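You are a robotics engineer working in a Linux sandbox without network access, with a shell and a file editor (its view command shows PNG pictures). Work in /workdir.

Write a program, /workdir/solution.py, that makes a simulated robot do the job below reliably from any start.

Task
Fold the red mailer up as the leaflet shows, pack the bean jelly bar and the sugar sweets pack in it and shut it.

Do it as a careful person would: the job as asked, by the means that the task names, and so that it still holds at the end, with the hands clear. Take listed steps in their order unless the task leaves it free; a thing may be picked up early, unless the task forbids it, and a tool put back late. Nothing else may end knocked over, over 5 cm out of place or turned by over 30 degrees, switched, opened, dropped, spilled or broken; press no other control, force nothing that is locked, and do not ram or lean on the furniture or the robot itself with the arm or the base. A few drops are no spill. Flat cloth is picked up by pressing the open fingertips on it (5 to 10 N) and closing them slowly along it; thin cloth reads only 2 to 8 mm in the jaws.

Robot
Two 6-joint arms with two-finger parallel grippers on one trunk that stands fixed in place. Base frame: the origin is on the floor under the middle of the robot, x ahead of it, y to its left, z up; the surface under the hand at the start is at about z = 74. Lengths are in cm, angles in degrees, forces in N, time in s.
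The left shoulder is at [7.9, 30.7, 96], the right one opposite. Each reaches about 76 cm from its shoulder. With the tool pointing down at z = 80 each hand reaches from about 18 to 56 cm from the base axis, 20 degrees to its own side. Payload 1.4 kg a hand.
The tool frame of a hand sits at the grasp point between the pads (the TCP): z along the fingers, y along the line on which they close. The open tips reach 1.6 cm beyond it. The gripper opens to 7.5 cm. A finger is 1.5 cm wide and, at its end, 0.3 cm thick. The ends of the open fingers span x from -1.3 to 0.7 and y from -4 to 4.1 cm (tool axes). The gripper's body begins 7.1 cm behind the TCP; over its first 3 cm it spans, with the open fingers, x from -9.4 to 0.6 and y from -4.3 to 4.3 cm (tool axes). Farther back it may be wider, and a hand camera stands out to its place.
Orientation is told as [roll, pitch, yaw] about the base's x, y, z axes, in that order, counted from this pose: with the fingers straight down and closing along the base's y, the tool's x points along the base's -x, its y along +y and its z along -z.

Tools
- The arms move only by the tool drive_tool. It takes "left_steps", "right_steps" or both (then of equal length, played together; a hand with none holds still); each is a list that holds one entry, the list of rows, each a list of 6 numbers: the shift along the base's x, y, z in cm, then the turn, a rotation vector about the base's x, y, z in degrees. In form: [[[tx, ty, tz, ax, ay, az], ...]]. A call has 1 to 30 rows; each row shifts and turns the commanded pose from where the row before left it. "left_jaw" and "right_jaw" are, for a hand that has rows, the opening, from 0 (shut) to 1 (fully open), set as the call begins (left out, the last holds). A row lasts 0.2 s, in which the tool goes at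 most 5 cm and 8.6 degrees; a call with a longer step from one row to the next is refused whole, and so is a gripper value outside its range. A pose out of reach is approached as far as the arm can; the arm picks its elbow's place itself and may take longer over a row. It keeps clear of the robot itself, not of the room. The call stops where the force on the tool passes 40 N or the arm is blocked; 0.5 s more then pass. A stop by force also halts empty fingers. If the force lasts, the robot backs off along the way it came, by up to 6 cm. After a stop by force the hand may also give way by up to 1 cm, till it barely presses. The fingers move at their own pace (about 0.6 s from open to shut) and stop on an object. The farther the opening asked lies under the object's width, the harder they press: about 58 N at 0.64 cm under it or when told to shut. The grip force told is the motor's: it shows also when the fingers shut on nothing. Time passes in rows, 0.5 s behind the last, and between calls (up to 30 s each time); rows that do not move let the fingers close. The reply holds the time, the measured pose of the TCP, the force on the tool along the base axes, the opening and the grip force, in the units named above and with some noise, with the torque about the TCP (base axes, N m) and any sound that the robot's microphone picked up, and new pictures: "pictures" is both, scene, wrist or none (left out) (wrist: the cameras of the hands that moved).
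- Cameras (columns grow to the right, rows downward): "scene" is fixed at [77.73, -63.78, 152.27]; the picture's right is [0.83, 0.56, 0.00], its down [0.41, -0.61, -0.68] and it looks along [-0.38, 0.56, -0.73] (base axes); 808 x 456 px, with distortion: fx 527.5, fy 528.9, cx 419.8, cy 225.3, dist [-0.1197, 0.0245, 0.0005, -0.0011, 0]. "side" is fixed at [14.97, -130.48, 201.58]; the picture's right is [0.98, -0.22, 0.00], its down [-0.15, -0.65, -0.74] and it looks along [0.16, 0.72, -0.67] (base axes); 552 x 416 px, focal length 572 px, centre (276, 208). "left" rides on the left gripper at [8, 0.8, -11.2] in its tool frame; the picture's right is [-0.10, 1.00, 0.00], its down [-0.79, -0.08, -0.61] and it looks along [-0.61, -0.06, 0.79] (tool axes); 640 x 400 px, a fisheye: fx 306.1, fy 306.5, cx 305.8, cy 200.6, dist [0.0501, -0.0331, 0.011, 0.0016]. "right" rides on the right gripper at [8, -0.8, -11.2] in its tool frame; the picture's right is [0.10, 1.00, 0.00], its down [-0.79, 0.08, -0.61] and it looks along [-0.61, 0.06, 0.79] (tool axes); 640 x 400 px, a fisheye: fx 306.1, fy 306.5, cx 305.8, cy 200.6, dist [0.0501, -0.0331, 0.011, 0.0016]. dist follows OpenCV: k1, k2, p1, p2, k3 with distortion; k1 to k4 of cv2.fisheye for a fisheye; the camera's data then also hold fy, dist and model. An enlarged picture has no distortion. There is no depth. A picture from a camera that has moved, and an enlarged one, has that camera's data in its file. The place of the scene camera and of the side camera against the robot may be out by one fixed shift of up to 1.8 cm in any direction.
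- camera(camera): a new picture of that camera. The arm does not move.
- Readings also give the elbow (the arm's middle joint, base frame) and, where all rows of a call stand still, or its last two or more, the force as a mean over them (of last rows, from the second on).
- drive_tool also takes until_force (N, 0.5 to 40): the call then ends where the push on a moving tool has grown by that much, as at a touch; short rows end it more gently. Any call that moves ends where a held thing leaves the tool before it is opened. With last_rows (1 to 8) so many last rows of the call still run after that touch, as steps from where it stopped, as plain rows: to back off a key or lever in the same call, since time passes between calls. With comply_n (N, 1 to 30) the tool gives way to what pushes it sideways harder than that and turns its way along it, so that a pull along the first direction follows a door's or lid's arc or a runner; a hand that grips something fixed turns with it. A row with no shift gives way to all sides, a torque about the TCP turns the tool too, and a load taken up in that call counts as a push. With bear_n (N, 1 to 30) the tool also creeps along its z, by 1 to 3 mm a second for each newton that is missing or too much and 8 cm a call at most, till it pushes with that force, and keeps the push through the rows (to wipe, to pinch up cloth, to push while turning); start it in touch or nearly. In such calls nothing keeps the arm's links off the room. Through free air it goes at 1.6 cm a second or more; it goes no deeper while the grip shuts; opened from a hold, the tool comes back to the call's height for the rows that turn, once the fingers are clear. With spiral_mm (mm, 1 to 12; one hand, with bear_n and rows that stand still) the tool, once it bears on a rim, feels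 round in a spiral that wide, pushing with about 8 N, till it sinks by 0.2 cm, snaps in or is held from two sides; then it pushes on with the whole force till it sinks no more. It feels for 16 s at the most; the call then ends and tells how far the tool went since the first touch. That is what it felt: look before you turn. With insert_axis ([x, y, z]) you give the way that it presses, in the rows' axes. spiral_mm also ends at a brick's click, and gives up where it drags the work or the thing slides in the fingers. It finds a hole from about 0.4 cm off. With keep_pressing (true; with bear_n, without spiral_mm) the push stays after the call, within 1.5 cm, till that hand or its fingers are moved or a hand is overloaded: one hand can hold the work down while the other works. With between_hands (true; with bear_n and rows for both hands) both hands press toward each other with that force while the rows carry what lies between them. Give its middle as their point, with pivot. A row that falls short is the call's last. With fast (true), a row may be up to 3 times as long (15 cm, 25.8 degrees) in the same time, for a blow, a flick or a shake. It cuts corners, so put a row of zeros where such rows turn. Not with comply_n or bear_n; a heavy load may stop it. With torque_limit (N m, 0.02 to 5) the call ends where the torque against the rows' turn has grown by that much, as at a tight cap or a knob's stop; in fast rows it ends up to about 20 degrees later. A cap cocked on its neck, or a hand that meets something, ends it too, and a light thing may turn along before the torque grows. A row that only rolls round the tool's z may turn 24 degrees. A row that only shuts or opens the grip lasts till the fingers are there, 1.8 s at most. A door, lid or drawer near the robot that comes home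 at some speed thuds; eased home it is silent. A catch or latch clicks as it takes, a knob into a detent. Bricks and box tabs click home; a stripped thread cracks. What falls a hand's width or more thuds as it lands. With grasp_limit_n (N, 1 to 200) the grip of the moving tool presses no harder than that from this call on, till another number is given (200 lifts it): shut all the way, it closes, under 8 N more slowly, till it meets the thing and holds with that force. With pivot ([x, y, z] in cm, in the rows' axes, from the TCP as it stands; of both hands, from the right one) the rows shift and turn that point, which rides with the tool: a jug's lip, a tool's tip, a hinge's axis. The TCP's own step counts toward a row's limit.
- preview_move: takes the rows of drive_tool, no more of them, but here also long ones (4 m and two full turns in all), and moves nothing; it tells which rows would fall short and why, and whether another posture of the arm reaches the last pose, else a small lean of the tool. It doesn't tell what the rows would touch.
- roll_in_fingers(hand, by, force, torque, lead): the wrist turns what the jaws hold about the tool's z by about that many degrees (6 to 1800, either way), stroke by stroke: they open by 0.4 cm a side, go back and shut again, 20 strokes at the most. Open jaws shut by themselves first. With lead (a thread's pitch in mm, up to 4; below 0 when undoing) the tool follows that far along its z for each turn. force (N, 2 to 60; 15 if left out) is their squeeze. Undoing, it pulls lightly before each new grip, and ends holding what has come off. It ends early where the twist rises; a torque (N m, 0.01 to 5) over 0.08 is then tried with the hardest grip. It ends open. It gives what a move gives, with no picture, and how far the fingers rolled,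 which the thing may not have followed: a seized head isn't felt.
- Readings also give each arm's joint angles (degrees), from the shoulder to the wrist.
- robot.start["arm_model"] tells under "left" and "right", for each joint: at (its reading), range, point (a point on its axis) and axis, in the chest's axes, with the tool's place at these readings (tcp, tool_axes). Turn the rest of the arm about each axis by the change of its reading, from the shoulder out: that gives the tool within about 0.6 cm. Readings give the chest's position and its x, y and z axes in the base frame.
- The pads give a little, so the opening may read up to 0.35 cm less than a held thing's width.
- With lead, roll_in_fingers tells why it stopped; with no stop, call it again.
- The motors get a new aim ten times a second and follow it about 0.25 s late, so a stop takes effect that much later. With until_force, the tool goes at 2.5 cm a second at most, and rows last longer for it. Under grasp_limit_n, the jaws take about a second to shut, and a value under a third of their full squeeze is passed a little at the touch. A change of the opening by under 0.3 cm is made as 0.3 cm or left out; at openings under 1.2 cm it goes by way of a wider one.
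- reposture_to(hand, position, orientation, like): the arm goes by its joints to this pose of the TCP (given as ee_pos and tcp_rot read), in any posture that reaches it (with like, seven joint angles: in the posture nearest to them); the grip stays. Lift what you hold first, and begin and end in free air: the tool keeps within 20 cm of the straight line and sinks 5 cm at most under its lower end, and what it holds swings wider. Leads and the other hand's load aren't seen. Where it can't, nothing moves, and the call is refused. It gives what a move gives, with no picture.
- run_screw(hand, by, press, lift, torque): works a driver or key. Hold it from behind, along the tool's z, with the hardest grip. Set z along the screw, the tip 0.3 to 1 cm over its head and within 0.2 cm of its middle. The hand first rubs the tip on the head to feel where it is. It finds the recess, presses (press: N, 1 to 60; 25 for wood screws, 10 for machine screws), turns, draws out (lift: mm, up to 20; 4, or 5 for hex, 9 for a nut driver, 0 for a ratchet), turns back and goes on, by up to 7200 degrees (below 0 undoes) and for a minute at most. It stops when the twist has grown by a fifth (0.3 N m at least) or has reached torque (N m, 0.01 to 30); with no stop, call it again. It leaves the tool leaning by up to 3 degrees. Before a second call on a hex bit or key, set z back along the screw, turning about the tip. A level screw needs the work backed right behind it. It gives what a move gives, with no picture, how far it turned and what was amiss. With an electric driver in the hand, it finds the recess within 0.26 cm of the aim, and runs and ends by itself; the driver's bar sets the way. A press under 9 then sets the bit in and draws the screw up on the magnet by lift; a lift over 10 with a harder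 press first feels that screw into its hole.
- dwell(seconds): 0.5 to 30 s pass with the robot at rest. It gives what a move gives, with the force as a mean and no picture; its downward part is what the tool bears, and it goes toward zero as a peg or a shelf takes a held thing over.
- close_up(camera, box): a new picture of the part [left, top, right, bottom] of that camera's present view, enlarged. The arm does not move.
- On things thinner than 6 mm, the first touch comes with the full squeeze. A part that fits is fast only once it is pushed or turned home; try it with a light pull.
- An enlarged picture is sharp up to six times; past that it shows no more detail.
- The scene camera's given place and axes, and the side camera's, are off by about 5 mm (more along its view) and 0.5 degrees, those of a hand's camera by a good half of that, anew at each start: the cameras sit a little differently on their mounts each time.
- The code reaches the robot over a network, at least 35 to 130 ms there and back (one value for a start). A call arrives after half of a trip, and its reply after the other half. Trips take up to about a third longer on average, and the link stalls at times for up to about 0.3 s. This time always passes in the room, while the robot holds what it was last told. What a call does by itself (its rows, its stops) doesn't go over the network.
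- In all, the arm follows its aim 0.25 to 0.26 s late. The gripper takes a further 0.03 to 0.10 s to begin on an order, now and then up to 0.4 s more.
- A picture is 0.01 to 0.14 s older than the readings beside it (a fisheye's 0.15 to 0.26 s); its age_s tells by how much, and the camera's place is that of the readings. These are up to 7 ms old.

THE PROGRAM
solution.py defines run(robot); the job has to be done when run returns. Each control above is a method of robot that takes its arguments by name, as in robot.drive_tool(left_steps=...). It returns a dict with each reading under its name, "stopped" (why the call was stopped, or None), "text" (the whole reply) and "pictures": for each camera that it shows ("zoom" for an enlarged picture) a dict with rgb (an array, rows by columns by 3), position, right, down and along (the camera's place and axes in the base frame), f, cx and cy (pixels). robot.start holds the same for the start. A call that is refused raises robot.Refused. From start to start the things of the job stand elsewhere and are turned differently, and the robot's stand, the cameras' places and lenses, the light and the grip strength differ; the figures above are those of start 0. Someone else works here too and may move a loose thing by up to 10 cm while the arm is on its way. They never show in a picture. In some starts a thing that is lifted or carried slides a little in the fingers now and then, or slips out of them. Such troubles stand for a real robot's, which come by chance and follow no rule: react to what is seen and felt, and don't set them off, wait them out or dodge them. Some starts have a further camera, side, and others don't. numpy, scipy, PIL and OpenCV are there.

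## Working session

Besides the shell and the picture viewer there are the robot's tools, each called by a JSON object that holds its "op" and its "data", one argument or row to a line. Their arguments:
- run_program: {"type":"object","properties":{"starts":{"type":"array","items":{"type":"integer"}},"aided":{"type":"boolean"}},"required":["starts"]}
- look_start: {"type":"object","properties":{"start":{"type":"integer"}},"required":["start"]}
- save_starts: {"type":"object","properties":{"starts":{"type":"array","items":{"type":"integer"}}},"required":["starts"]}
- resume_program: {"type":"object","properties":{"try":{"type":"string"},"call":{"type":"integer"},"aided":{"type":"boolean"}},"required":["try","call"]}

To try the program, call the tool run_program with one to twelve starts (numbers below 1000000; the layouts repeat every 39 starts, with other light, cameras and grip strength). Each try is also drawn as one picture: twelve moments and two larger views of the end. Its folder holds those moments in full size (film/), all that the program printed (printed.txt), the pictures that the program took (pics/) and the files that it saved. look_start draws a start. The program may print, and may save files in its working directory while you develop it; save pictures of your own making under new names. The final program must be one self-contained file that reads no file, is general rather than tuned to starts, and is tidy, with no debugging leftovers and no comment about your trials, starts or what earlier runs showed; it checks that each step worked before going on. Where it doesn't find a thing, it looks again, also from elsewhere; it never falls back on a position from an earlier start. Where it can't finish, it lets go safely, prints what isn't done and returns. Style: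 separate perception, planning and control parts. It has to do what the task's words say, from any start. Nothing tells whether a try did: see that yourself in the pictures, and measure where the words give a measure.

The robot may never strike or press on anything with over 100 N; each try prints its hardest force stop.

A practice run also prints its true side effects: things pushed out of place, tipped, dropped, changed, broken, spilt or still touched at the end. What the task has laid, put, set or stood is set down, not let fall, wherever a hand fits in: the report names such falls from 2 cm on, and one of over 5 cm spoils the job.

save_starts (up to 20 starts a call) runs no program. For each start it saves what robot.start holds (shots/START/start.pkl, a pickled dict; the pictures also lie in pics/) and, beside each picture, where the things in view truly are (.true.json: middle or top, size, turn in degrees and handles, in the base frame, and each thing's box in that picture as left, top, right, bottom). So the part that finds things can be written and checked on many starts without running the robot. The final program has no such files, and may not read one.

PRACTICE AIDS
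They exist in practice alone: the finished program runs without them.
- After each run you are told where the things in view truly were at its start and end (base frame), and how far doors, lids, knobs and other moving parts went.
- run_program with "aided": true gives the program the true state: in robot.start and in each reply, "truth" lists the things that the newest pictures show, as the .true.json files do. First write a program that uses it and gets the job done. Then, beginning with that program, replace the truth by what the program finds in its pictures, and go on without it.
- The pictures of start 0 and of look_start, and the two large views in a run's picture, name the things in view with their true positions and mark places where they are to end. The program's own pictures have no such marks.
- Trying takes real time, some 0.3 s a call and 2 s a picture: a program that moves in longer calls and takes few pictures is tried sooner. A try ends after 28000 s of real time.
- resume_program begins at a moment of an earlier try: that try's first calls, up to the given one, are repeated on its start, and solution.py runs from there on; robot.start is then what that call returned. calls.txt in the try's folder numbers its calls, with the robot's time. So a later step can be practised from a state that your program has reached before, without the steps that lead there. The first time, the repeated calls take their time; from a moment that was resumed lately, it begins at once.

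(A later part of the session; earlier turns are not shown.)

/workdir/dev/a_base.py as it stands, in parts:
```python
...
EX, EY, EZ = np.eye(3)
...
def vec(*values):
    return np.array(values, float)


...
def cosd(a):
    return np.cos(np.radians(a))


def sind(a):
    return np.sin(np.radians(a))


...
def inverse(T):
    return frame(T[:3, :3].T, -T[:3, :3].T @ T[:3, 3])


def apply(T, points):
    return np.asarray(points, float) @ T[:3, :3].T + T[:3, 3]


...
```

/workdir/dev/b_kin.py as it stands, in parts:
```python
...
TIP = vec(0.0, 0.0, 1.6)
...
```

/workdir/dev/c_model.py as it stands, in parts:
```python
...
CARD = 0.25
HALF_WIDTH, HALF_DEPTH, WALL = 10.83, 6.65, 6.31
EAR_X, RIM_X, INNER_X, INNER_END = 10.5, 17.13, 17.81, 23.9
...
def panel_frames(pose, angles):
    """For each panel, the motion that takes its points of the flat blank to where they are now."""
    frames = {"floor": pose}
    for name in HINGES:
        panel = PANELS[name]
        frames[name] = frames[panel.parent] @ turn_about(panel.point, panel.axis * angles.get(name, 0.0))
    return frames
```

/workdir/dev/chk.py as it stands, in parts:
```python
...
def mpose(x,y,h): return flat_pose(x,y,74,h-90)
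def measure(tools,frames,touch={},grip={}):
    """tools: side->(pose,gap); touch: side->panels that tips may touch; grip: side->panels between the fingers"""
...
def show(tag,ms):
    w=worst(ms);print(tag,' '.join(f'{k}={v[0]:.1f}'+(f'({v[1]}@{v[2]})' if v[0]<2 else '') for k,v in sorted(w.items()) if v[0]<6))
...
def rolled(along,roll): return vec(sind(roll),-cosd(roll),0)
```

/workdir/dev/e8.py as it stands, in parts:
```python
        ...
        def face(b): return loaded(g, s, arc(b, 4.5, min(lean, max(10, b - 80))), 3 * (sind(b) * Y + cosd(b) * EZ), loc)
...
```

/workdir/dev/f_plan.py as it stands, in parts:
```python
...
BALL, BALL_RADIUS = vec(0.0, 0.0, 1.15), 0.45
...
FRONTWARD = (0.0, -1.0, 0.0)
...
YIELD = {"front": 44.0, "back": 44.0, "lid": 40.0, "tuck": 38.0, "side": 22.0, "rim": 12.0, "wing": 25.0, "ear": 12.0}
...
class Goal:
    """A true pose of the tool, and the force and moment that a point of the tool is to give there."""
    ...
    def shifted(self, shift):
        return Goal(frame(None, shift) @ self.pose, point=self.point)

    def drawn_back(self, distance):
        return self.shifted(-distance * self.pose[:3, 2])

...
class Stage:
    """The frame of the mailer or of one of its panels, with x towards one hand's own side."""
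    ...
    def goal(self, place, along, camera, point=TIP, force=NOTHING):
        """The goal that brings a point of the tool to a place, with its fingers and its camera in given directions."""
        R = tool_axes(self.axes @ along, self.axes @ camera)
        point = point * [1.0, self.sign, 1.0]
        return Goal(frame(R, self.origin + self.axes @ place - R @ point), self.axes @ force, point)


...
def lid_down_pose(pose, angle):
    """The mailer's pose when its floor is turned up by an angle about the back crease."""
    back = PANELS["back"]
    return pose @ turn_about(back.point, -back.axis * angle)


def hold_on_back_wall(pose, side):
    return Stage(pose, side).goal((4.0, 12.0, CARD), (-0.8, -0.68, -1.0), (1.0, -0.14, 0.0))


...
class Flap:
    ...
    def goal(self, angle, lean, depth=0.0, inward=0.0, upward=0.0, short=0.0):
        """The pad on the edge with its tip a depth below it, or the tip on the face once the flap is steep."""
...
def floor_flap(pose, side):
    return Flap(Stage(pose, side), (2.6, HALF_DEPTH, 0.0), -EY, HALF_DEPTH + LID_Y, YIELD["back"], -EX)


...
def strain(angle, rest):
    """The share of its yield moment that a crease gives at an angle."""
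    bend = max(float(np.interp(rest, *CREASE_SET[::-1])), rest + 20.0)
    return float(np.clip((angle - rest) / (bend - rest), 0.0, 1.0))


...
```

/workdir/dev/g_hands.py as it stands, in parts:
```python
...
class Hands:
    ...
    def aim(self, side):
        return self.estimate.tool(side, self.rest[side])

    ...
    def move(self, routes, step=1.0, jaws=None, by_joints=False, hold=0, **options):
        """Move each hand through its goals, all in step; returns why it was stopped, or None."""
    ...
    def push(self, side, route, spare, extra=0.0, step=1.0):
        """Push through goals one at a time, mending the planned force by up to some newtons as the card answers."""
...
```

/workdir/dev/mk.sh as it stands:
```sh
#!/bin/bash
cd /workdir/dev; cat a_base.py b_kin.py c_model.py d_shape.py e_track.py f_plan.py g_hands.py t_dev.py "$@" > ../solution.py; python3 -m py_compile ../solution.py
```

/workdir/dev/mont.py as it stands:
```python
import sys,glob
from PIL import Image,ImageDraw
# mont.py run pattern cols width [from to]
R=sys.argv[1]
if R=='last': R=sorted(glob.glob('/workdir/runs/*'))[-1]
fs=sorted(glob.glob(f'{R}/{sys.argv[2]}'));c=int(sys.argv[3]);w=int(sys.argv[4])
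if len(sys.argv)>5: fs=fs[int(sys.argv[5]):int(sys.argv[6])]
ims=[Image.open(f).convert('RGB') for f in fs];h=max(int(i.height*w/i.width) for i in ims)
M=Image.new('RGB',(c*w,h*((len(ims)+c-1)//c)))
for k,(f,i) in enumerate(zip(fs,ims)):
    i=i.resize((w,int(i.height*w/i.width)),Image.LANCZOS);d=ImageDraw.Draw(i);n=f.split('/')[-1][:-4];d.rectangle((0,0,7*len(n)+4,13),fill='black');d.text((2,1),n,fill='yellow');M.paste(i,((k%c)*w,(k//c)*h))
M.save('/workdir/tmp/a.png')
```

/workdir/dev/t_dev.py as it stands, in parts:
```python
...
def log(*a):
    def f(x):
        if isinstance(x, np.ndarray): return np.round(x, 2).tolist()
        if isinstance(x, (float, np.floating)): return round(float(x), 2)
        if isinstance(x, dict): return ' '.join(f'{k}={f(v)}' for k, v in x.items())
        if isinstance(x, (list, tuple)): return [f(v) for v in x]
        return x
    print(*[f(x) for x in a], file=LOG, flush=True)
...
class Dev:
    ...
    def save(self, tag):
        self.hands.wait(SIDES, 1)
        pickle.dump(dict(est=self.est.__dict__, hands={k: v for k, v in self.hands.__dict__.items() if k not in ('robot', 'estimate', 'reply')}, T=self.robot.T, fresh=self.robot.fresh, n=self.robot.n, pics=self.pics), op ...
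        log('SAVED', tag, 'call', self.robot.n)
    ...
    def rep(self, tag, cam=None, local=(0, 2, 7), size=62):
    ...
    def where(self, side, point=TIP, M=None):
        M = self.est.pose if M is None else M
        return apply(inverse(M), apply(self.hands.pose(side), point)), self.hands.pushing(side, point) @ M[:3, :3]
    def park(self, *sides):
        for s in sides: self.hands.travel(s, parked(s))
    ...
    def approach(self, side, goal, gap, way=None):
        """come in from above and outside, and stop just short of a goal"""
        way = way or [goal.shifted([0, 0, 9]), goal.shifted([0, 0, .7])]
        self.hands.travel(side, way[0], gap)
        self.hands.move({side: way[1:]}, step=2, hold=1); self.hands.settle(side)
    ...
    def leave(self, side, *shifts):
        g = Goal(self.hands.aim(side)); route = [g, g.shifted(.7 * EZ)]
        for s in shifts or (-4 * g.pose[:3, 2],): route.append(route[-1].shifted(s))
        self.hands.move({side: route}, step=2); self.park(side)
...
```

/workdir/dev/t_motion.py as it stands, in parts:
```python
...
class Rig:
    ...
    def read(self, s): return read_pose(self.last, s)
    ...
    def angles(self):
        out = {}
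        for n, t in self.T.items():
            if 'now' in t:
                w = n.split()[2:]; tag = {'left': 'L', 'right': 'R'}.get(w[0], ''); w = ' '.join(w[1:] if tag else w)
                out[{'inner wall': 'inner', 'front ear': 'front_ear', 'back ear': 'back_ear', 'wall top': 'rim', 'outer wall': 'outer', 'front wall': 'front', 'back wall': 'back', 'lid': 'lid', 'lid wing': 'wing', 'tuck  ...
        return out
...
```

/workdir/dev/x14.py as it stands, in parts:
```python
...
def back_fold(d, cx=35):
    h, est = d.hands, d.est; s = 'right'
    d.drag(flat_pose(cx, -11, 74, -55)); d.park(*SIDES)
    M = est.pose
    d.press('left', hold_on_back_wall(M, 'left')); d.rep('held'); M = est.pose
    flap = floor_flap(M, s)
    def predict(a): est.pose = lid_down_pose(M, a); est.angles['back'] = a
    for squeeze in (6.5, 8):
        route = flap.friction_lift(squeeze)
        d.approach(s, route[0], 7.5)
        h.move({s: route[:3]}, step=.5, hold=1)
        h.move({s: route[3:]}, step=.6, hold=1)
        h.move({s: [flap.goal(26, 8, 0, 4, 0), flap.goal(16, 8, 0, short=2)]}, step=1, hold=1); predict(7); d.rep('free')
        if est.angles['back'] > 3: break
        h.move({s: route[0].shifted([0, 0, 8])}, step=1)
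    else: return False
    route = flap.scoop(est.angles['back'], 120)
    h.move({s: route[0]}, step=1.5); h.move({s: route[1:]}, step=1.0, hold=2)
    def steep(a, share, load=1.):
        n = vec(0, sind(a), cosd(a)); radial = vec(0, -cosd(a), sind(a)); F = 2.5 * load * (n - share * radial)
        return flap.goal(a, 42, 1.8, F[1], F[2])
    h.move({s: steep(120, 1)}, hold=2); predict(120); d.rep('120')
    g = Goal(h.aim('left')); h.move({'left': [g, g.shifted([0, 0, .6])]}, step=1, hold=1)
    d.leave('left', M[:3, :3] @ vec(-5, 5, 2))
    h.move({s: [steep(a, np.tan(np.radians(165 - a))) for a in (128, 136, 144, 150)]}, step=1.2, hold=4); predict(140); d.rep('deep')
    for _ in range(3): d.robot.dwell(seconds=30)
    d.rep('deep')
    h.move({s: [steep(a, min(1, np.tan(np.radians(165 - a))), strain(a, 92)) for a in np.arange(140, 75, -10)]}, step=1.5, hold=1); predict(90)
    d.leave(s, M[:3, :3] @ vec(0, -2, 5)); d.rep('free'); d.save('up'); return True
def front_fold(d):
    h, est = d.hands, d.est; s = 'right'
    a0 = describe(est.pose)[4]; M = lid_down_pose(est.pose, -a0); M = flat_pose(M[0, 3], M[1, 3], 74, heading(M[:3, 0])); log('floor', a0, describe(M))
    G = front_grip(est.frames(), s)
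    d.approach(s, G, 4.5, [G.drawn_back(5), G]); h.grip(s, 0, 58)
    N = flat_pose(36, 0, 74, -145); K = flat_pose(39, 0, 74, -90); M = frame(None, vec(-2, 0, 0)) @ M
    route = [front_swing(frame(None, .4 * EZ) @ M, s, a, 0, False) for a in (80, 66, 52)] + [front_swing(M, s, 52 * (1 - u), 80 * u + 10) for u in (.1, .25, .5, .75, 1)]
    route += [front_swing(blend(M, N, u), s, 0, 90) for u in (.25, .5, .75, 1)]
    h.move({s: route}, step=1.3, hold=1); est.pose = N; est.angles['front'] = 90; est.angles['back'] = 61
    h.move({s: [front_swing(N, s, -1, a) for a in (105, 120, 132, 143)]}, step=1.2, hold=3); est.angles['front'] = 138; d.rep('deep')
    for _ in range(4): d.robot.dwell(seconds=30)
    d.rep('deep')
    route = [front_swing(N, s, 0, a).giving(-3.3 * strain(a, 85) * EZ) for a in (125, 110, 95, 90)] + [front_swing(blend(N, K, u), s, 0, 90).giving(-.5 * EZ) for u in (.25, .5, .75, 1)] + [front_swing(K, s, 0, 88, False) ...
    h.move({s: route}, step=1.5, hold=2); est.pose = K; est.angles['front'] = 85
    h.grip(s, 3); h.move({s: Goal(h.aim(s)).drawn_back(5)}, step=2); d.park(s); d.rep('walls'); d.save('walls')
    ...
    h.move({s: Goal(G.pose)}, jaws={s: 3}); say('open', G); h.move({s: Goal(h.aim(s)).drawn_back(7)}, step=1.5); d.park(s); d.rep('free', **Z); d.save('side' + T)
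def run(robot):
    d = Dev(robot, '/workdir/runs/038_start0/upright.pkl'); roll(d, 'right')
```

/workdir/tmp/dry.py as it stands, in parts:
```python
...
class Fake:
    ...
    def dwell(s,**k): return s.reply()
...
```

```bash
cd /workdir; cat >> dev/f_plan.py <<'E'


def press_over(stage, hinge, outward, camera, reach, angle, load=0.0):
    """The shut fingertips on a panel's outer face. Once it overhangs they push downwards, which keeps the mailer put."""
    radial, normal = cosd(angle) * outward + sind(angle) * EZ, cosd(angle) * EZ - sind(angle) * outward
    lean = np.interp(angle, (50.0, 110.0, 150.0), (50.0, 30.0, 8.0))
    slant = np.interp(angle, (90.0, 120.0, 135.0, 170.0), (15.0, 42.0, 36.0, 8.0))
    force = load * YIELD["back"] / reach * (normal - np.tan(np.radians(slant)) * radial)
    place = vec(*hinge) + reach * radial - (BALL_RADIUS + CARD / 2) * normal
    return stage.goal(place, -sind(lean) * outward - cosd(lean) * EZ, camera, BALL, force)
E
python3 - <<'E'
s=open('/workdir/dev/x14.py').read()
a=s.index("    h.move({s: steep(120, 1)}, hold=2)")
b=s.index("def front_fold")
new='''    h.move({s: [flap.goal(a, 42, 1.8, 2.5 * strain(a, 62), 0) for a in (105, 90, 75, 60, 50)] + [flap.goal(50, 42, 1.8).drawn_back(4)]}, step=2); predict(62); d.rep('free'); d.save('half')
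    back_press(d, M)
def back_press(d, M):
    h, est = d.hands, d.est; s = 'right'; a0 = est.angles['back']; d.watch = ('back',)
    def predict(a): est.pose = lid_down_pose(M, a); est.angles['back'] = a
    def G(a, load=0): return press_over(Stage(M, s), (2.6, HALF_DEPTH, CARD / 2), -EY, -EX, 8.5, a, load)
    def say(tag, a): predict(a); d.rep(tag); log('    ', d.where(s, BALL, M), apply(inverse(M), apply(G(a).pose, BALL)), e)
    d.approach(s, G(a0 - 10), 0.0, [G(a0 - 10).drawn_back(5), G(a0 - 10)])
    e = h.push(s, [G(a, .05 + strain(a, a0)) for a in (a0, 80, 95, 110, 120, 120)], 3); say('120', 120)
    g = Goal(h.aim('left')); h.move({'left': [g, g.shifted([0, 0, .6])]}, step=1, hold=1)
    d.leave('left', M[:3, :3] @ vec(-5, 5, 2)); d.save('handed')
    for a in (130, 140, 148, 154, 160):
        e = h.push(s, [G(a, 1.1)] * 2, 20, e); say(f'at {a}', a)
        if e is None: break
    for _ in range(2): d.robot.dwell(seconds=30)
    say('held', 160)
    h.move({s: [G(a, strain(a, 95) * .9) for a in np.arange(150, 70, -10)] + [G(80).drawn_back(4)]}, step=1.5, hold=1); predict(90)
    d.leave(s, M[:3, :3] @ vec(0, -2, 5)); d.rep('free'); d.save('up'); return True
'''
s=s[:a]+new+s[b:]
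s=s[:s.index("def run(robot)")]+'''def run(robot):
    d = Dev(robot, '/workdir/runs/019_start0/flat.pkl'); back_fold(d)
'''
open('/workdir/dev/x15.py','w').write(s)
E
dev/mk.sh x15.py; cat > tmp/p9.py <<'E'
exec(open('/workdir/dev/chk.py').read())
M=mpose(34.2,-10.5,31)
L=hold_on_back_wall(M,'left').pose
for a in (50,62,90,120,140,160,170):
    F=panel_frames(lid_down_pose(M,a),{'back':a});G=press_over(Stage(M,'right'),(2.6,HALF_DEPTH,CARD/2),-EY,-EX,8.5,a)
    show(a,[measure({'right':(G.pose,0),**({'left':(L,0)} if a<=120 else {})},F,{'left':['back'],'right':['floor']})])
    if a==50: show('back',[measure({'right':(G.drawn_back(5).pose,0)},F)])
E
python3 tmp/p9.py
```

```text
50 lcard=0.1(lid:0@0) lslack=5.5 ltable=3.7 rcard=-0.9(front:28@0) rslack=1.7(@0) rtrunk=4.6
back rcard=0.2(front:9@0) rslack=0.8(@0) rtrunk=3.8
62 lcard=0.1(lid:0@0) lslack=5.5 ltable=3.7 rcard=-1.0(front:28@0) rslack=2.5
90 hands=5.0 lcard=0.1(lid:0@0) lslack=5.5 ltable=3.7 rcard=2.1 rslack=4.4
120 hands=3.3 lcard=0.1(lid:0@0) lslack=5.5 ltable=3.7 rcard=4.2 rslack=4.3
140 rcard=5.0 rslack=4.3
160 rcard=5.8 rslack=4.2
170 rcard=4.7 rslack=4.2
```

```bash
cd /workdir; sed -i 's/lean = np.interp(angle, (50.0, 110.0, 150.0), (50.0, 30.0, 8.0))/lean = np.interp(angle, (50.0, 110.0, 150.0), (60.0, 30.0, 8.0))/' dev/f_plan.py; sed -i 's/-EY, -EX, 8.5, a, load)/-EY, -EX, np.interp(a, (95, 125), (9.5, 7)), a, load)/' dev/x15.py;  sed -i 's/-EX,8.5,a)/-EX,np.interp(a,(95,125),(9.5,7)),a)/' tmp/p9.py; dev/mk.sh x15.py; python3 tmp/p9.py
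```

```text
50 lcard=0.1(lid:0@0) lslack=5.5 ltable=3.7 rcard=-0.6(front:28@0) rslack=0.8(@0) rtrunk=1.7(@0)
back rcard=2.6 rslack=-0.4(@0) rtrunk=1.4(@0)
62 lcard=0.1(lid:0@0) lslack=5.5 ltable=3.7 rcard=0.4(front:28@0) rslack=1.6(@0) rtrunk=5.6
90 hands=5.2 lcard=0.1(lid:0@0) lslack=5.5 ltable=3.7 rcard=2.6 rslack=4.4
120 hands=3.4 lcard=0.1(lid:0@0) lslack=5.5 ltable=3.7 rcard=4.2 rslack=4.3
140 rcard=5.0 rslack=4.3
160 rcard=5.8 rslack=4.3
170 rcard=3.8 rslack=4.3
```

```bash
cd /workdir; sed -i 's/(50.0, 110.0, 150.0), (60.0, 30.0, 8.0))/(60.0, 110.0, 150.0), (52.0, 30.0, 8.0))/' dev/f_plan.py; sed -i 's/np.interp(a, (95, 125), (9.5, 7))/np.interp(a, (70, 120), (12.3, 7))/; s/G(a0 - 10)/G(a0 - 6)/g; s/G(a0 - 6).drawn_back(5)/G(a0 - 6).drawn_back(3)/' dev/x15.py;  sed -i 's/np.interp(a,(95,125),(9.5,7))/np.interp(a,(70,120),(12.3,7))/; s/(50,62/(56,62/; s/a==50/a==56/; s/back(5)/back(3)/' tmp/p9.py; dev/mk.sh x15.py; python3 tmp/p9.py; python3 tmp/dry.py 0 | tail
```

```text
56 lcard=0.1(lid:0@0) lslack=5.5 ltable=3.7 rcard=-0.3(front:1@0) rslack=1.2(@0) rtrunk=5.6
back rcard=1.9(front:6@0) rslack=0.8(@0) rtrunk=4.5
62 lcard=0.1(lid:0@0) lslack=5.5 ltable=3.7 rcard=0.1(front:1@0) rslack=1.7(@0)
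90 hands=5.2 lcard=0.1(lid:0@0) lslack=5.5 ltable=3.7 rcard=2.4 rslack=4.4
120 hands=3.4 lcard=0.1(lid:0@0) lslack=5.5 ltable=3.7 rcard=4.2 rslack=4.4
140 rcard=5.0 rslack=4.3
160 rcard=5.8 rslack=4.3
170 rcard=3.8 rslack=4.3
48 {'lcard': -1.6} ['move:987', 'back_press:1251', 'back_fold:1243', 'run:1335']
49 {'lcard': -0.1} ['move:987', 'leave:1189', 'back_press:1252', 'back_fold:1243']
calls 75 rows 435
```

{"op": "resume_program", "data": {
  "try": "043_start0",
  "call": 57,
  "aided": true
}}

```text
start 0: the program ran to its end; ended at 253 s after 54 calls; force stops 0; side effects: gift front is still touched; gift flap is still touched; gift left side is still touched; gift left roll is still touched; picture: runs/045_start0/film.png
truly, at the start (base frame, cm): red mailer middle [33.7, -12.4, 74.1], turned -80.0 degrees; bean jelly bar middle [48.9, 19.3, 74.9], turned 72.0 degrees; red mailer inside top [34.1, -12.3, 74.3], turned -80.0 degrees; sugar sweets pack middle [55.3, -33.0, 74.9], turned 94.0 degrees; red mailer right inner wall middle [37.3, -33.0, 74.1], turned to 0.0 degrees (shut 90.0, open 0.0); red mailer right front ear middle [26.5, -27.4, 74.1], turned to -0.0 degrees (shut 90.0, open 0.0); red mailer right wall top middle [36.7, -29.6, 74.1], turned to 0.0 degrees (shut 90.0, open 0.0); red mailer right outer wall middle [36.1, -26.2, 74.1], turned to 0.0 degrees (shut 90.0, open 0.0); red mailer left inner wall middle [30.0, 8.2, 74.1], turned to 0.0 degrees (shut 90.0, open 0.0); red mailer left wall top middle [30.6, 4.8, 74.1], turned to 0.0 degrees (shut 90.0, open 0.0); red mailer right back ear middle [45.5, -24.0, 74.1], turned to 0.0 degrees (shut 90.0, open 0.0); red mailer left outer wall middle [31.2, 1.4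, 74.1], turned to 0.0 degrees (shut 90.0, open 0.0); red mailer left back ear middle [40.9, 2.5, 74.1], turned to 0.0 degrees (shut 90.0, open 0.0); red mailer front wall middle [24.0, -14.1, 74.1], turned to 0.0 degrees (shut 90.0, open 0.0)
truly, at the end (base frame, cm): red mailer middle [29.4, -31.2, 83.2], turned 17.0 degrees; bean jelly bar middle [47.4, 21.6, 74.9], turned 55.0 degrees; red mailer inside top [29.4, -31.0, 82.8], turned 17.0 degrees; sugar sweets pack middle [55.3, -33.0, 74.9], turned 94.0 degrees; red mailer front wall middle [28.1, -32.9, 92.7], turned to 12.8 degrees (shut 90.0, open 0.0); red mailer right front ear middle [40.8, -29.0, 94.9], turned to 1.2 degrees (shut 90.0, open 0.0); red mailer right outer wall middle [42.6, -27.3, 85.6], turned to -0.4 degrees (shut 90.0, open 0.0); red mailer left front ear middle [15.4, -36.6, 90.2], turned to 0.9 degrees (shut 90.0, open 0.0); red mailer right wall top middle [45.9, -26.4, 86.2], turned to -0.7 degrees (shut 90.0, open 0.0); red mailer left outer wall middle [17.8, -31.4, 81.8], turned to 83.2 degrees (shut 90.0, open 0.0); red mailer left wall top middle [16.5, -28.3, 82.5], turned to 28.9 degrees (shut 90.0, open 0.0); red mailer left inner wall middle [16.8, -25.0, 83.3], turned to 1.6 degrees (shut 90.0, open 0.0); red mailer back wall middle [29.3, -26.6, 76.4], turned to 71.3 degrees (shut 90.0, open 0.0); red mailer right inner wall middle [49.1, -25.5, 86.8], turned to -0.6 degrees (shut 90.0, open 0.0); red mailer right back ear middle [42.0, -22.9, 78.8], turned to 0.8 degrees (shut 90.0, open 0.0); red mailer left back ear middle [18.6, -29.5, 77.4], turned to 87.0 degrees (shut 90.0, open 0.0)
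truly, parts that move: red mailer right inner wall turns from 90 (shut) to 0 (open) degrees: 0 at the start, -0.7 to 0 on the way, -0.6 at the end; red mailer right front ear turns from 90 (shut) to 0 (open) degrees: -0 at the start, -0 to 4 on the way, 1.2 at the end; red mailer right wall top turns from 90 (shut) to 0 (open) degrees: 0 at the start, -1 to 0 on the way, -0.7 at the end; red mailer right outer wall turns from 90 (shut) to 0 (open) degrees: 0 at the start, -2.2 to 0.4 on the way, -0.4 at the end; red mailer left inner wall turns from 90 (shut) to 0 (open) degrees: 0 at the start, 0 to 1.6 on the way, 1.6 at the end; red mailer left wall top turns from 90 (shut) to 0 (open) degrees: 0 at the start, 0 to 28.9 on the way, 28.9 at the end; red mailer right back ear turns from 90 (shut) to 0 (open) degrees: 0 at the start, -6.8 to 2.9 on the way, 0.8 at the end; red mailer left outer wall turns from 90 (shut) to 0 (open) degrees: 0 at the start, -0.4 to 83.2 on the way, 83.2 at the end
```

```bash
cd /workdir; R=$(ls -d runs/* | tail -1); cut -c1-200 $R/log.txt
```

```text
[64] dragged: [34.2, -10.5, 74.0, 30.8, 0.0] 
[72] held: [34.2, -10.5, 74.0, 30.8, 0.0] 
[80] free: [34.3, -10.5, 74.8, 31.2, 6.6] back=6.5
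[85] free: [36.8, -9.0, 79.7, 31.3, 56.5] back=56.0
SAVED half call 86
  [90] stops so far: 1
  [90] stopped in row 2 (right hand): the arm was blocked; the commanded pose is now the measured one
  [91] stops so far: 1
  [92] stops so far: 1
  [93] stops so far: 1
  [94] stops so far: 1
  [95] stops so far: 1
  [96] stops so far: 1
[97] 120: [46.4, -3.2, 79.7, 34.1, 124.7] front=-76.2 back=124.3
     [[2.94, 14.97, 13.93], [-1.95, 10.7, -25.06]] [2.6, 9.65, 6.47] 12.5
  [98] stops so far: 1
  [99] stops so far: 1
  [100] stops so far: 1
  [101] stops so far: 2
  [101] stopped in row 1 (right hand): the arm was blocked; the commanded pose is now the measured one
SAVED handed call 101
  [102] stops so far: 3
  [102] stopped in row 18 (right hand): the arm was blocked; the commanded pose is now the measured one
[103] at 130: [44.3, -6.4, 77.6, 32.0, 161.1] front=-135.8 back=138.8 lid=60.1 front_earR=3.8 back_earR=-5.8 front_earL=3.8
     [[4.79, 15.3, 5.35], [0.0, 0.0, 0.0]] [2.6, 10.71, 5.86] None
  [104] stops so far: 3
  [105] stops so far: 3
[106] held: [44.2, -6.5, 77.7, 31.9, 163.1] front=-133.9 lid=58.1 front_earR=1.4 front_earL=1.4
     [[4.79, 15.3, 5.35], [0.0, 0.0, 0.0]] [2.6, 13.03, 3.06] None
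  [107] stops so far: 3
  [108] stops so far: 3
  [109] stops so far: 3
[110] free: [29.4, -31.3, 83.2, 106.6, 78.8] front=12.8 back=71.2 back_earR=0.8 back_earL=87.0 outerL=83.1 rimL=28.9 innerL=1.6
  [111] stops so far: 3
SAVED up call 111
```

```bash
cd /workdir; python3 dev/mont.py last 'pics/*zoom.png' 2 600 3 5; sed -n 84,92p runs/045_start0/calls.txt; ls runs/045_start0/film
```

```text
84 152.4 s drive_tool
85 152.5 s close_up
86 153.3 s drive_tool
87 154.5 s drive_tool
88 155.7 s drive_tool
89 156.7 s drive_tool
90 158.2 s drive_tool
91 160.0 s drive_tool
92 161.6 s drive_tool
00_88s.png
01_93s.png
02_105s.png
03_111s.png
04_119s.png
05_127s.png
06_144s.png
07_152s.png
08_162s.png
09_172s.png
10_242s.png
11_253s.png
```

View /workdir/tmp/a.png

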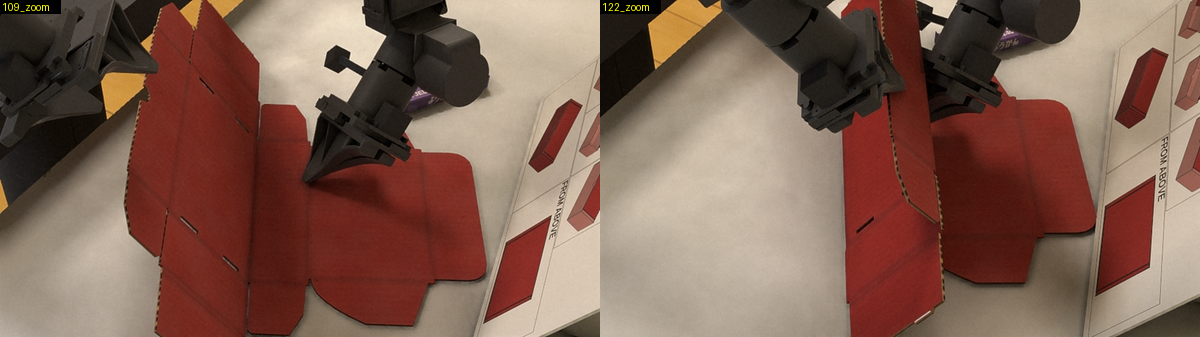

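```bash
cd /workdir; python3 - <<'E'
p='/workdir/dev/f_plan.py';s=open(p).read()
s=s.replace("def press_over(stage, hinge, outward, camera, reach, angle, load=0.0):","def press_over(stage, hinge, outward, camera, reach, angle, lean, load=0.0):").replace("    lean = np.interp(angle, (60.0, 110.0, 150.0), (52.0, 30.0, 8.0))\n","")
open(p,'w').write(s)
p='/workdir/dev/x15.py';s=open(p).read()
a=s.index("    h.move({s: [flap.goal(a, 42, 1.8, 2.5 * strain(a, 62), 0)");b=s.index("    g = Goal(h.aim('left'))")
s=s[:a]+'''    h.move({s: [flap.goal(118, 66, 1.8, 2.4, -1), flap.goal(118, 66, 6.5, 2.4, -3)]}, step=1.2); predict(118); d.rep('slid'); d.save('half')
    back_press(d, M)
def back_press(d, M):
    h, est = d.hands, d.est; s = 'right'; d.watch = ('back',); e = 0
    def predict(a): est.pose = lid_down_pose(M, a); est.angles['back'] = a
    def G(a, load=0, reach=7, lean=None): return press_over(Stage(M, s), (2.6, HALF_DEPTH, CARD / 2), -EY, -EX, reach, a, lean or np.interp(a, (70, 120, 150), (55, 30, 8)), load)
    def say(tag, a): predict(a); d.rep(tag); log('    ', d.where(s, BALL, M), apply(inverse(M), apply(G(a).pose, BALL)), e)
    h.move({s: G(118, .9, 15.5, 62)}, jaws={s: 0}, hold=2)
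    h.move({s: [G(118, .9, 11, 45), G(120, .9)]}, hold=2); say('120', 120)
'''+s[b:]
s=s.replace("[G(a, strain(a, 95) * .9) for a in np.arange(150, 70, -10)] + [G(80).drawn_back(4)]","[G(a, strain(a, 95) * .9, 7 + max(0, 120 - a) / 10) for a in np.arange(150, 70, -10)] + [G(72, 0, 12)]").replace("d.leave(s, M[:3, :3] @ vec(0, -2, 5))","d.leave(s, M[:3, :3] @ vec(0, -3, 9))")
open(p,'w').write(s)
E
dev/mk.sh x15.py; cat > tmp/p9.py <<'E'
exec(open('/workdir/dev/chk.py').read())
M=mpose(34.2,-10.5,31);s='right'
L=hold_on_back_wall(M,'left').pose;flap=floor_flap(M,s)
def G(a, load=0, reach=7, lean=None): return press_over(Stage(M, s), (2.6, HALF_DEPTH, CARD / 2), -EY, -EX, reach, a, lean or np.interp(a, (70, 120, 150), (55, 30, 8)), load)
for a,g,gap in ((118,flap.goal(118,66,1.8),7.5),(118,flap.goal(118,66,6.5),7.5),(118,G(118,0,15.5,62),0),(118,G(118,0,11,45),0),(120,G(120),0),(160,G(160),0),(100,G(100,0,9),0),(85,G(80,0,11),0),(85,G(72,0,12),0),(85,G(72,0,12).shifted(M[:3,:3]@vec(0,-3,9)),0)):
    F=panel_frames(lid_down_pose(M,a),{'back':a})
    show(a,[measure({'right':(g.pose,gap)},F,{'right':['floor','front']})])
E
python3 tmp/p9.py
```

```text
118 rcard=5.6 rslack=3.9
118 rcard=5.6 rslack=3.9
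118 rslack=4.0
118 rcard=5.6 rslack=4.2
120 rcard=4.7 rslack=4.3
160 rcard=5.8 rslack=4.3
100 rcard=3.8 rslack=4.4
85 rcard=4.3 rslack=2.8
85 rslack=2.0(@0)
85 rslack=2.7
```

{"op": "resume_program", "data": {
  "try": "045_start0",
  "call": 57,
  "aided": true
}}

```text
start 0: the program ran to its end; ended at 246 s after 60 calls; force stops 0; side effects: none; picture: runs/046_start0/film.png
truly, at the start (base frame, cm): red mailer middle [33.7, -12.4, 74.1], turned -80.0 degrees; bean jelly bar middle [48.9, 19.3, 74.9], turned 72.0 degrees; red mailer inside top [34.1, -12.3, 74.3], turned -80.0 degrees; sugar sweets pack middle [55.3, -33.0, 74.9], turned 94.0 degrees; red mailer right inner wall middle [37.3, -33.0, 74.1], turned to 0.0 degrees (shut 90.0, open 0.0); red mailer right front ear middle [26.5, -27.4, 74.1], turned to -0.0 degrees (shut 90.0, open 0.0); red mailer right wall top middle [36.7, -29.6, 74.1], turned to 0.0 degrees (shut 90.0, open 0.0); red mailer right outer wall middle [36.1, -26.2, 74.1], turned to 0.0 degrees (shut 90.0, open 0.0); red mailer left inner wall middle [30.0, 8.2, 74.1], turned to 0.0 degrees (shut 90.0, open 0.0); red mailer left wall top middle [30.6, 4.8, 74.1], turned to 0.0 degrees (shut 90.0, open 0.0); red mailer right back ear middle [45.5, -24.0, 74.1], turned to 0.0 degrees (shut 90.0, open 0.0); red mailer left outer wall middle [31.2, 1.4, 74.1], turned to 0.0 degrees (shut 90.0, open 0.0); red mailer left back ear middle [40.9, 2.5, 74.1], turned to 0.0 degrees (shut 90.0, open 0.0); red mailer front wall middle [24.0, -14.1, 74.1], turned to 0.0 degrees (shut 90.0, open 0.0)
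truly, at the end (base frame, cm): red mailer middle [41.8, -6.0, 80.1], turned -59.0 degrees; bean jelly bar middle [47.7, 21.3, 74.9], turned 59.0 degrees; red mailer inside top [42.1, -5.9, 79.9], turned -59.0 degrees; sugar sweets pack middle [55.3, -33.0, 74.9], turned 94.0 degrees; red mailer right front ear middle [45.1, -19.8, 88.8], turned to 0.0 degrees (shut 90.0, open 0.0); red mailer front wall middle [38.1, -8.2, 88.9], turned to 0.7 degrees (shut 90.0, open 0.0); red mailer left inner wall middle [31.1, 11.9, 80.1], turned to 0.0 degrees (shut 90.0, open 0.0); red mailer right wall top middle [50.8, -21.0, 80.1], turned to -0.0 degrees (shut 90.0, open 0.0); red mailer right outer wall middle [49.0, -18.0, 80.1], turned to -0.1 degrees (shut 90.0, open 0.0); red mailer left wall top middle [32.8, 9.0, 80.1], turned to 0.0 degrees (shut 90.0, open 0.0); red mailer right inner wall middle [52.6, -24.0, 80.1], turned to -0.0 degrees (shut 90.0, open 0.0); red mailer left front ear middle [31.2, 3.4, 88.8], turned to 0.0 degrees (shut 90.0, open 0.0); red mailer left outer wall middle [34.6, 6.0, 80.1], turned to -0.1 degrees (shut 90.0, open 0.0); red mailer left back ear middle [40.0, 8.6, 74.2], turned to 0.0 degrees (shut 90.0, open 0.0); red mailer left lid wing middle [49.3, 12.5, 74.2], turned to 0.3 degrees (shut 90.0, open 0.0); red mailer right back ear middle [53.9, -14.5, 74.2], turned to 0.0 degrees (shut 90.0, open 0.0)
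truly, parts that move: red mailer right inner wall turns from 90 (shut) to 0 (open) degrees: 0 at the start, 0 to 0 on the way, -0 at the end; red mailer right front ear turns from 90 (shut) to 0 (open) degrees: -0 at the start, -0 to -0 on the way, 0 at the end; red mailer right wall top turns from 90 (shut) to 0 (open) degrees: 0 at the start, 0 to 0 on the way, -0 at the end; red mailer right outer wall turns from 90 (shut) to 0 (open) degrees: 0 at the start, -0.1 to 0 on the way, -0.1 at the end; red mailer left inner wall turns from 90 (shut) to 0 (open) degrees: 0 at the start, 0 to 0 on the way, 0 at the end; red mailer left wall top turns from 90 (shut) to 0 (open) degrees: 0 at the start, 0 to 0 on the way, 0 at the end; red mailer right back ear turns from 90 (shut) to 0 (open) degrees: 0 at the start, 0 to 0.1 on the way, 0 at the end; red mailer left outer wall turns from 90 (shut) to 0 (open) degrees: 0 at the start, -0.1 to 0.1 on the way, -0.1 at the end
```

```bash
cd /workdir; R=$(ls -d runs/* | tail -1); cut -c1-200 $R/log.txt
```

```text
[64] dragged: [34.2, -10.5, 74.0, 30.8, 0.0] 
[72] held: [34.2, -10.5, 74.0, 30.8, 0.0] 
[78] free: [34.3, -10.5, 74.9, 30.9, 7.3] back=7.2
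[83] slid: [42.8, -5.5, 80.0, 30.9, 120.3] back=119.8
SAVED half call 84
[87] 120: [42.7, -5.5, 80.0, 31.0, 119.5] 
     [[3.04, 8.74, 5.04], [-0.15, 0.57, -2.38]] [2.6, 9.65, 6.47] 0
SAVED handed call 91
[94] at 130: [42.5, -5.4, 81.0, 30.2, 97.8] back=95.5 lid=2.3
     [[3.0, 8.98, 3.71], [-0.66, 1.48, 0.45]] [2.6, 10.71, 5.86] -11.53
[97] at 140: [44.6, -4.5, 81.4, 32.0, 99.5] 
     [[2.93, 11.13, 4.82], [-0.79, 1.08, -1.18]] [2.6, 11.64, 5.06] -8.54
[100] at 148: [45.3, -4.1, 80.8, 32.1, 105.9] back=103.4
     [[2.85, 11.63, 4.24], [-0.52, 0.96, -0.87]] [2.6, 12.28, 4.32] -7.53
[103] at 154: [45.5, -3.9, 80.6, 31.8, 108.6] back=108.0 lid=0.6
     [[2.8, 11.78, 3.67], [-0.77, 1.64, -2.63]] [2.6, 12.69, 3.71] -7.26
[106] at 160: [46.1, -3.5, 80.5, 30.8, 109.0] 
     [[2.72, 12.45, 3.46], [-0.75, 1.57, -3.79]] [2.6, 13.03, 3.06] -5.46
[109] held: [46.1, -3.4, 80.5, 30.8, 109.0] 
     [[2.72, 12.45, 3.46], [-0.75, 1.57, -3.79]] [2.6, 13.03, 3.06] -5.46
[116] free (unseen ['back']): [41.7, -6.1, 80.1, 30.9, 63.6] back=90
SAVED up call 117
```

```bash
cd /workdir; cat > tmp/p9.py <<'E'
exec(open('/workdir/dev/chk.py').read())
def ms(p):
  out=[]
  for M in (mpose(34.2,-10.5,31),mpose(41,-11,35)):
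    R=floor_flap(M,'right').goal(141,42,2.5).pose
    for a,back in ((141,5),(141,0),(165,0)):
        F=panel_frames(lid_down_pose(M,a),{'back':a})
        radial,normal=vec(0,-cosd(a),sind(a)),vec(0,sind(a),cosd(a))
        G=Stage(M,'left').goal(vec(p[0],HALF_DEPTH,CARD/2)+7*radial-.575*normal,(p[1],p[2],-1),rolled(0,p[3]),BALL).drawn_back(back)
        out.append(measure({'right':(R,7.5),'left':(G.pose,0)},F,{'right':['floor','front'],'left':['floor']},{'right':['front']}))
  return out
for p0 in ([7,-.3,.4,0],[7,-.3,.4,90],[7,-.3,.4,180],[7,-.3,.4,45],[7,-.3,.4,135]):
    show(p0,ms(p0))
E
python3 tmp/p9.py
```

```text
[7, -0.3, 0.4, 0] hands=-2.1(@5) lcard=3.2 lslack=5.6 rslack=3.5
[7, -0.3, 0.4, 90] hands=0.6(@5) lcard=5.4 lslack=5.1 rslack=3.5
[7, -0.3, 0.4, 180] hands=1.0(@1) lcard=5.1 lslack=2.2 ltable=4.9 rslack=3.5
[7, -0.3, 0.4, 45] hands=-1.2(@5) lcard=5.1 lslack=5.4 rslack=3.5
[7, -0.3, 0.4, 135] hands=1.9(@5) lcard=5.6 rslack=3.5
```

```bash
cd /workdir; cat >> tmp/p9.py <<'E'
x=opt(ms,[7.5,-.35,.4,130],[.5,.1,.05,20],80);show('best',ms(x))
E
python3 tmp/p9.py | tail -2
```

```text
opt [  8.15  -0.55   0.6  162.86] 2.47
best hands=3.6 lcard=4.7 lslack=4.4 ltable=4.3 rslack=3.5
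```

```bash
cd /workdir; python3 - <<'E'
p='/workdir/dev/f_plan.py';s=open(p).read()
s=s[:s.index("def press_over")]+'''def press_floor_over(pose, side, angle, load=0.0, reach=7.0):
    """The shut fingertips on the overhanging floor, so near the back crease that they press the back wall down too."""
    radial, normal = vec(0.0, -cosd(angle), sind(angle)), vec(0.0, sind(angle), cosd(angle))
    force = load * YIELD["back"] / reach * (normal - np.tan(np.radians(0.55 * (180.0 - angle))) * radial)
    place = vec(8.0, HALF_DEPTH, CARD / 2) + reach * radial - (BALL_RADIUS + CARD / 2) * normal
    return Stage(pose, side).goal(place, (-0.5, 0.5, -1.0), (0.5, 0.87, 0.0), BALL, force)
'''
open(p,'w').write(s)
s=open('/workdir/dev/x14.py').read()
a=s.index("    h.move({s: [steep(a, np.tan(np.radians(165 - a))) for a in (128");b=s.index("def front_fold")
s=s[:a]+'''    h.move({s: [steep(a, np.tan(np.radians(165 - a))) for a in (128, 135, 141)]}, step=1.2, hold=2); predict(140); d.rep('deep'); d.save('edge')
    back_press(d, M)
    h.move({s: [steep(a, min(1, np.tan(np.radians(165 - a))), strain(a, 92)) for a in np.arange(140, 75, -10)]}, step=1.5, hold=1); predict(90)
    d.leave(s, M[:3, :3] @ vec(0, -2, 5)); d.rep('free'); d.save('up'); return True
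def back_press(d, M):
    h, est = d.hands, d.est; s = 'left'; d.watch = ('back',); e = 0
    def predict(a): est.pose = lid_down_pose(M, a); est.angles['back'] = a; est.angles['lid'] = 0
    def G(a, load=0): return press_floor_over(M, s, a, load)
    def say(tag, a): predict(a); d.rep(tag); log('    ', d.where(s, BALL, M), apply(inverse(M), apply(G(a).pose, BALL)), e)
    d.approach(s, G(128), 0.0, [G(128).drawn_back(5), G(128)])
    for a in (138, 146, 153, 160):
        e = h.push(s, [G(a, 1.1)] * 2, 20, e); say(f'at {a}', a)
        if e is None: break
    for _ in range(2): d.robot.dwell(seconds=30)
    say('held', 160)
    h.move({s: [G(150, .7), G(138, .4), G(128), G(128).drawn_back(5)]}, step=1.5, hold=1); predict(140); d.park(s); d.rep('left off')
'''+s[b:]
s=s.replace("return flap.goal(a, 42, 1.8, F[1], F[2])","return flap.goal(a, 42, 2.3, F[1], F[2])")
s=s[:s.index("def run(robot)")]+'''def run(robot):
    d = Dev(robot, '/workdir/runs/019_start0/flat.pkl'); back_fold(d)
'''
open('/workdir/dev/x15.py','w').write(s)
E
dev/mk.sh x15.py; python3 tmp/dry.py 0 | tail
```

```text
38 {'lcard': -1.6} ['move:985', 'back_fold:1241', 'run:1334']
39 {'lcard': -0.1} ['move:985', 'leave:1187', 'back_fold:1242', 'run:1334']
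calls 69 rows 439
```

{"op": "resume_program", "data": {
  "try": "046_start0",
  "call": 57,
  "aided": true
}}

```text
start 0: the program ran to its end; ended at 253 s after 62 calls; force stops 0; side effects: none; picture: runs/047_start0/film.png
truly, at the start (base frame, cm): red mailer middle [33.7, -12.4, 74.1], turned -80.0 degrees; bean jelly bar middle [48.9, 19.3, 74.9], turned 72.0 degrees; red mailer inside top [34.1, -12.3, 74.3], turned -80.0 degrees; sugar sweets pack middle [55.3, -33.0, 74.9], turned 94.0 degrees; red mailer right inner wall middle [37.3, -33.0, 74.1], turned to 0.0 degrees (shut 90.0, open 0.0); red mailer right front ear middle [26.5, -27.4, 74.1], turned to -0.0 degrees (shut 90.0, open 0.0); red mailer right wall top middle [36.7, -29.6, 74.1], turned to 0.0 degrees (shut 90.0, open 0.0); red mailer right outer wall middle [36.1, -26.2, 74.1], turned to 0.0 degrees (shut 90.0, open 0.0); red mailer left inner wall middle [30.0, 8.2, 74.1], turned to 0.0 degrees (shut 90.0, open 0.0); red mailer left wall top middle [30.6, 4.8, 74.1], turned to 0.0 degrees (shut 90.0, open 0.0); red mailer right back ear middle [45.5, -24.0, 74.1], turned to 0.0 degrees (shut 90.0, open 0.0); red mailer left outer wall middle [31.2, 1.4, 74.1], turned to 0.0 degrees (shut 90.0, open 0.0); red mailer left back ear middle [40.9, 2.5, 74.1], turned to 0.0 degrees (shut 90.0, open 0.0); red mailer front wall middle [24.0, -14.1, 74.1], turned to 0.0 degrees (shut 90.0, open 0.0)
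truly, at the end (base frame, cm): red mailer middle [41.0, -6.5, 80.7], turned -65.0 degrees; bean jelly bar middle [47.7, 21.4, 74.9], turned 58.0 degrees; red mailer inside top [41.2, -6.4, 80.4], turned -65.0 degrees; sugar sweets pack middle [55.3, -33.0, 74.9], turned 94.0 degrees; red mailer right front ear middle [45.1, -19.4, 90.3], turned to 0.0 degrees (shut 90.0, open 0.0); red mailer left inner wall middle [32.2, 12.5, 80.7], turned to 0.0 degrees (shut 90.0, open 0.0); red mailer right wall top middle [48.2, -22.4, 80.7], turned to 0.0 degrees (shut 90.0, open 0.0); red mailer right inner wall middle [49.7, -25.5, 80.7], turned to 0.0 degrees (shut 90.0, open 0.0); red mailer right outer wall middle [46.8, -19.2, 80.7], turned to -0.2 degrees (shut 90.0, open 0.0); red mailer front wall middle [39.5, -7.2, 90.4], turned to 1.5 degrees (shut 90.0, open 0.0); red mailer left front ear middle [33.9, 5.1, 90.3], turned to 0.0 degrees (shut 90.0, open 0.0); red mailer left wall top middle [33.6, 9.4, 80.7], turned to 0.0 degrees (shut 90.0, open 0.0); red mailer left outer wall middle [35.1, 6.2, 80.7], turned to -0.9 degrees (shut 90.0, open 0.0); red mailer right back ear middle [50.4, -17.0, 74.2], turned to -0.0 degrees (shut 90.0, open 0.0); red mailer left back ear middle [39.2, 7.5, 74.2], turned to -0.0 degrees (shut 90.0, open 0.0); red mailer left lid wing middle [48.9, 10.4, 74.2], turned to 0.3 degrees (shut 90.0, open 0.0)
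truly, parts that move: red mailer right inner wall turns from 90 (shut) to 0 (open) degrees: 0 at the start, 0 to 0 on the way, 0 at the end; red mailer right front ear turns from 90 (shut) to 0 (open) degrees: -0 at the start, -0 to -0 on the way, 0 at the end; red mailer right wall top turns from 90 (shut) to 0 (open) degrees: 0 at the start, 0 to 0 on the way, 0 at the end; red mailer right outer wall turns from 90 (shut) to 0 (open) degrees: 0 at the start, -0.2 to 0 on the way, -0.2 at the end; red mailer left inner wall turns from 90 (shut) to 0 (open) degrees: 0 at the start, 0 to 0 on the way, 0 at the end; red mailer left wall top turns from 90 (shut) to 0 (open) degrees: 0 at the start, 0 to 0 on the way, 0 at the end; red mailer right back ear turns from 90 (shut) to 0 (open) degrees: 0 at the start, -1.7 to 0 on the way, -0 at the end; red mailer left outer wall turns from 90 (shut) to 0 (open) degrees: 0 at the start, -2.3 to 0.1 on the way, -0.9 at the end
```

```bash
cd /workdir; R=$(ls -d runs/* | tail -1); cut -c1-200 $R/log.txt
```

```text
[64] dragged: [34.2, -10.5, 74.0, 30.7, 0.0] 
[72] held: [34.2, -10.5, 74.0, 30.7, 0.0] 
[78] free: [34.4, -10.5, 74.8, 31.4, 6.8] back=6.6
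[83] 120: [42.9, -5.3, 80.0, 31.5, 120.8] front=2.5 back=120.4
[88] deep: [44.9, -4.1, 79.1, 31.4, 146.7] back=136.1 lid=10.7 back_earR=-1.6
SAVED edge call 89
[96] at 138: [45.1, -3.9, 79.0, 29.9, 146.0] lid=9.0
     [[-8.75, 11.51, 4.59], [0.75, 1.75, -4.54]] [-8.0, 11.47, 5.24] -2.22
[99] at 146: [45.7, -3.8, 79.0, 27.7, 144.2] lid=7.2
     [[-8.59, 12.35, 4.5], [1.68, 1.6, -4.97]] [-8.0, 12.13, 4.52] -2.45
[102] at 153: [46.2, -3.8, 79.0, 25.9, 142.7] lid=5.5 outerL=-1.6
     [[-8.34, 13.02, 4.34], [2.83, 2.56, -8.26]] [-8.0, 12.63, 3.82] -1.09
[105] at 160: [46.6, -3.8, 78.8, 24.8, 141.3] lid=3.9
     [[-8.08, 13.51, 4.15], [3.61, 3.64, -12.5]] [-8.0, 13.03, 3.06] 1.84
[108] held: [46.8, -3.8, 78.9, 24.7, 141.5] back=137.5
     [[-8.08, 13.51, 4.15], [3.61, 3.64, -12.5]] [-8.0, 13.03, 3.06] 1.84
[111] left off: [46.8, -3.8, 79.1, 24.7, 142.6] back=136.0 lid=6.3
[118] free (unseen ['back']): [40.9, -6.5, 80.7, 24.5, 79.7] back=90 back_earR=-0.0
SAVED up call 119
```

```bash
cd /workdir; python3 - <<'E'
p='/workdir/dev/f_plan.py';s=open(p).read()
s=s[:s.index("def press_floor_over")]+'''def hold_at_ears(pose, side, out=0.0):
    """The fingertips on the floor with the ends of both ears between them."""
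    return Stage(pose, side).goal((EAR_X + out, 0.9, CARD), (0.0, 0.55, -1.0), FRONTWARD, TIP + 0.5 * EX)
'''
open(p,'w').write(s)
E
cat > tmp/p9.py <<'E'
exec(open('/workdir/dev/chk.py').read())
M=mpose(39,-.5,0)
base=dict(front=85,back=87,lid=8,front_earR=90,front_earL=80,back_earL=78,back_earR=90)
ears=['front_earL','back_earL']
for o,up,g in ((.7,7,3.5),(.7,1,3.5),(0,0,3.),(0,0,.3)):
    F=panel_frames(M,base);G=hold_at_ears(M,'left',o).shifted(up*EZ)
    show((o,up),[measure({'left':(G.pose,g)},F,{'left':['floor','outerL']},{'left':ears})])
    G=hold_at_ears(M,'left',o).drawn_back(up)
    show((o,up),[measure({'left':(G.pose,g)},F,{'left':['floor','outerL']},{'left':ears})])
E
python3 tmp/p9.py
```

```text
(0.7, 7) lcard=-0.2(lid:25@0)
(0.7, 7) lcard=3.4 ltrunk=4.3
(0.7, 1) lcard=0.4(lid:25@0)
(0.7, 1) lcard=0.9(lid:25@0) ltrunk=5.9
(0, 0) lcard=0.5(lid:25@0) ltable=5.9
(0, 0) lcard=0.5(lid:25@0) ltable=5.9
(0, 0) lcard=0.5(lid:25@0) ltable=5.9
(0, 0) lcard=0.5(lid:25@0) ltable=5.9
```

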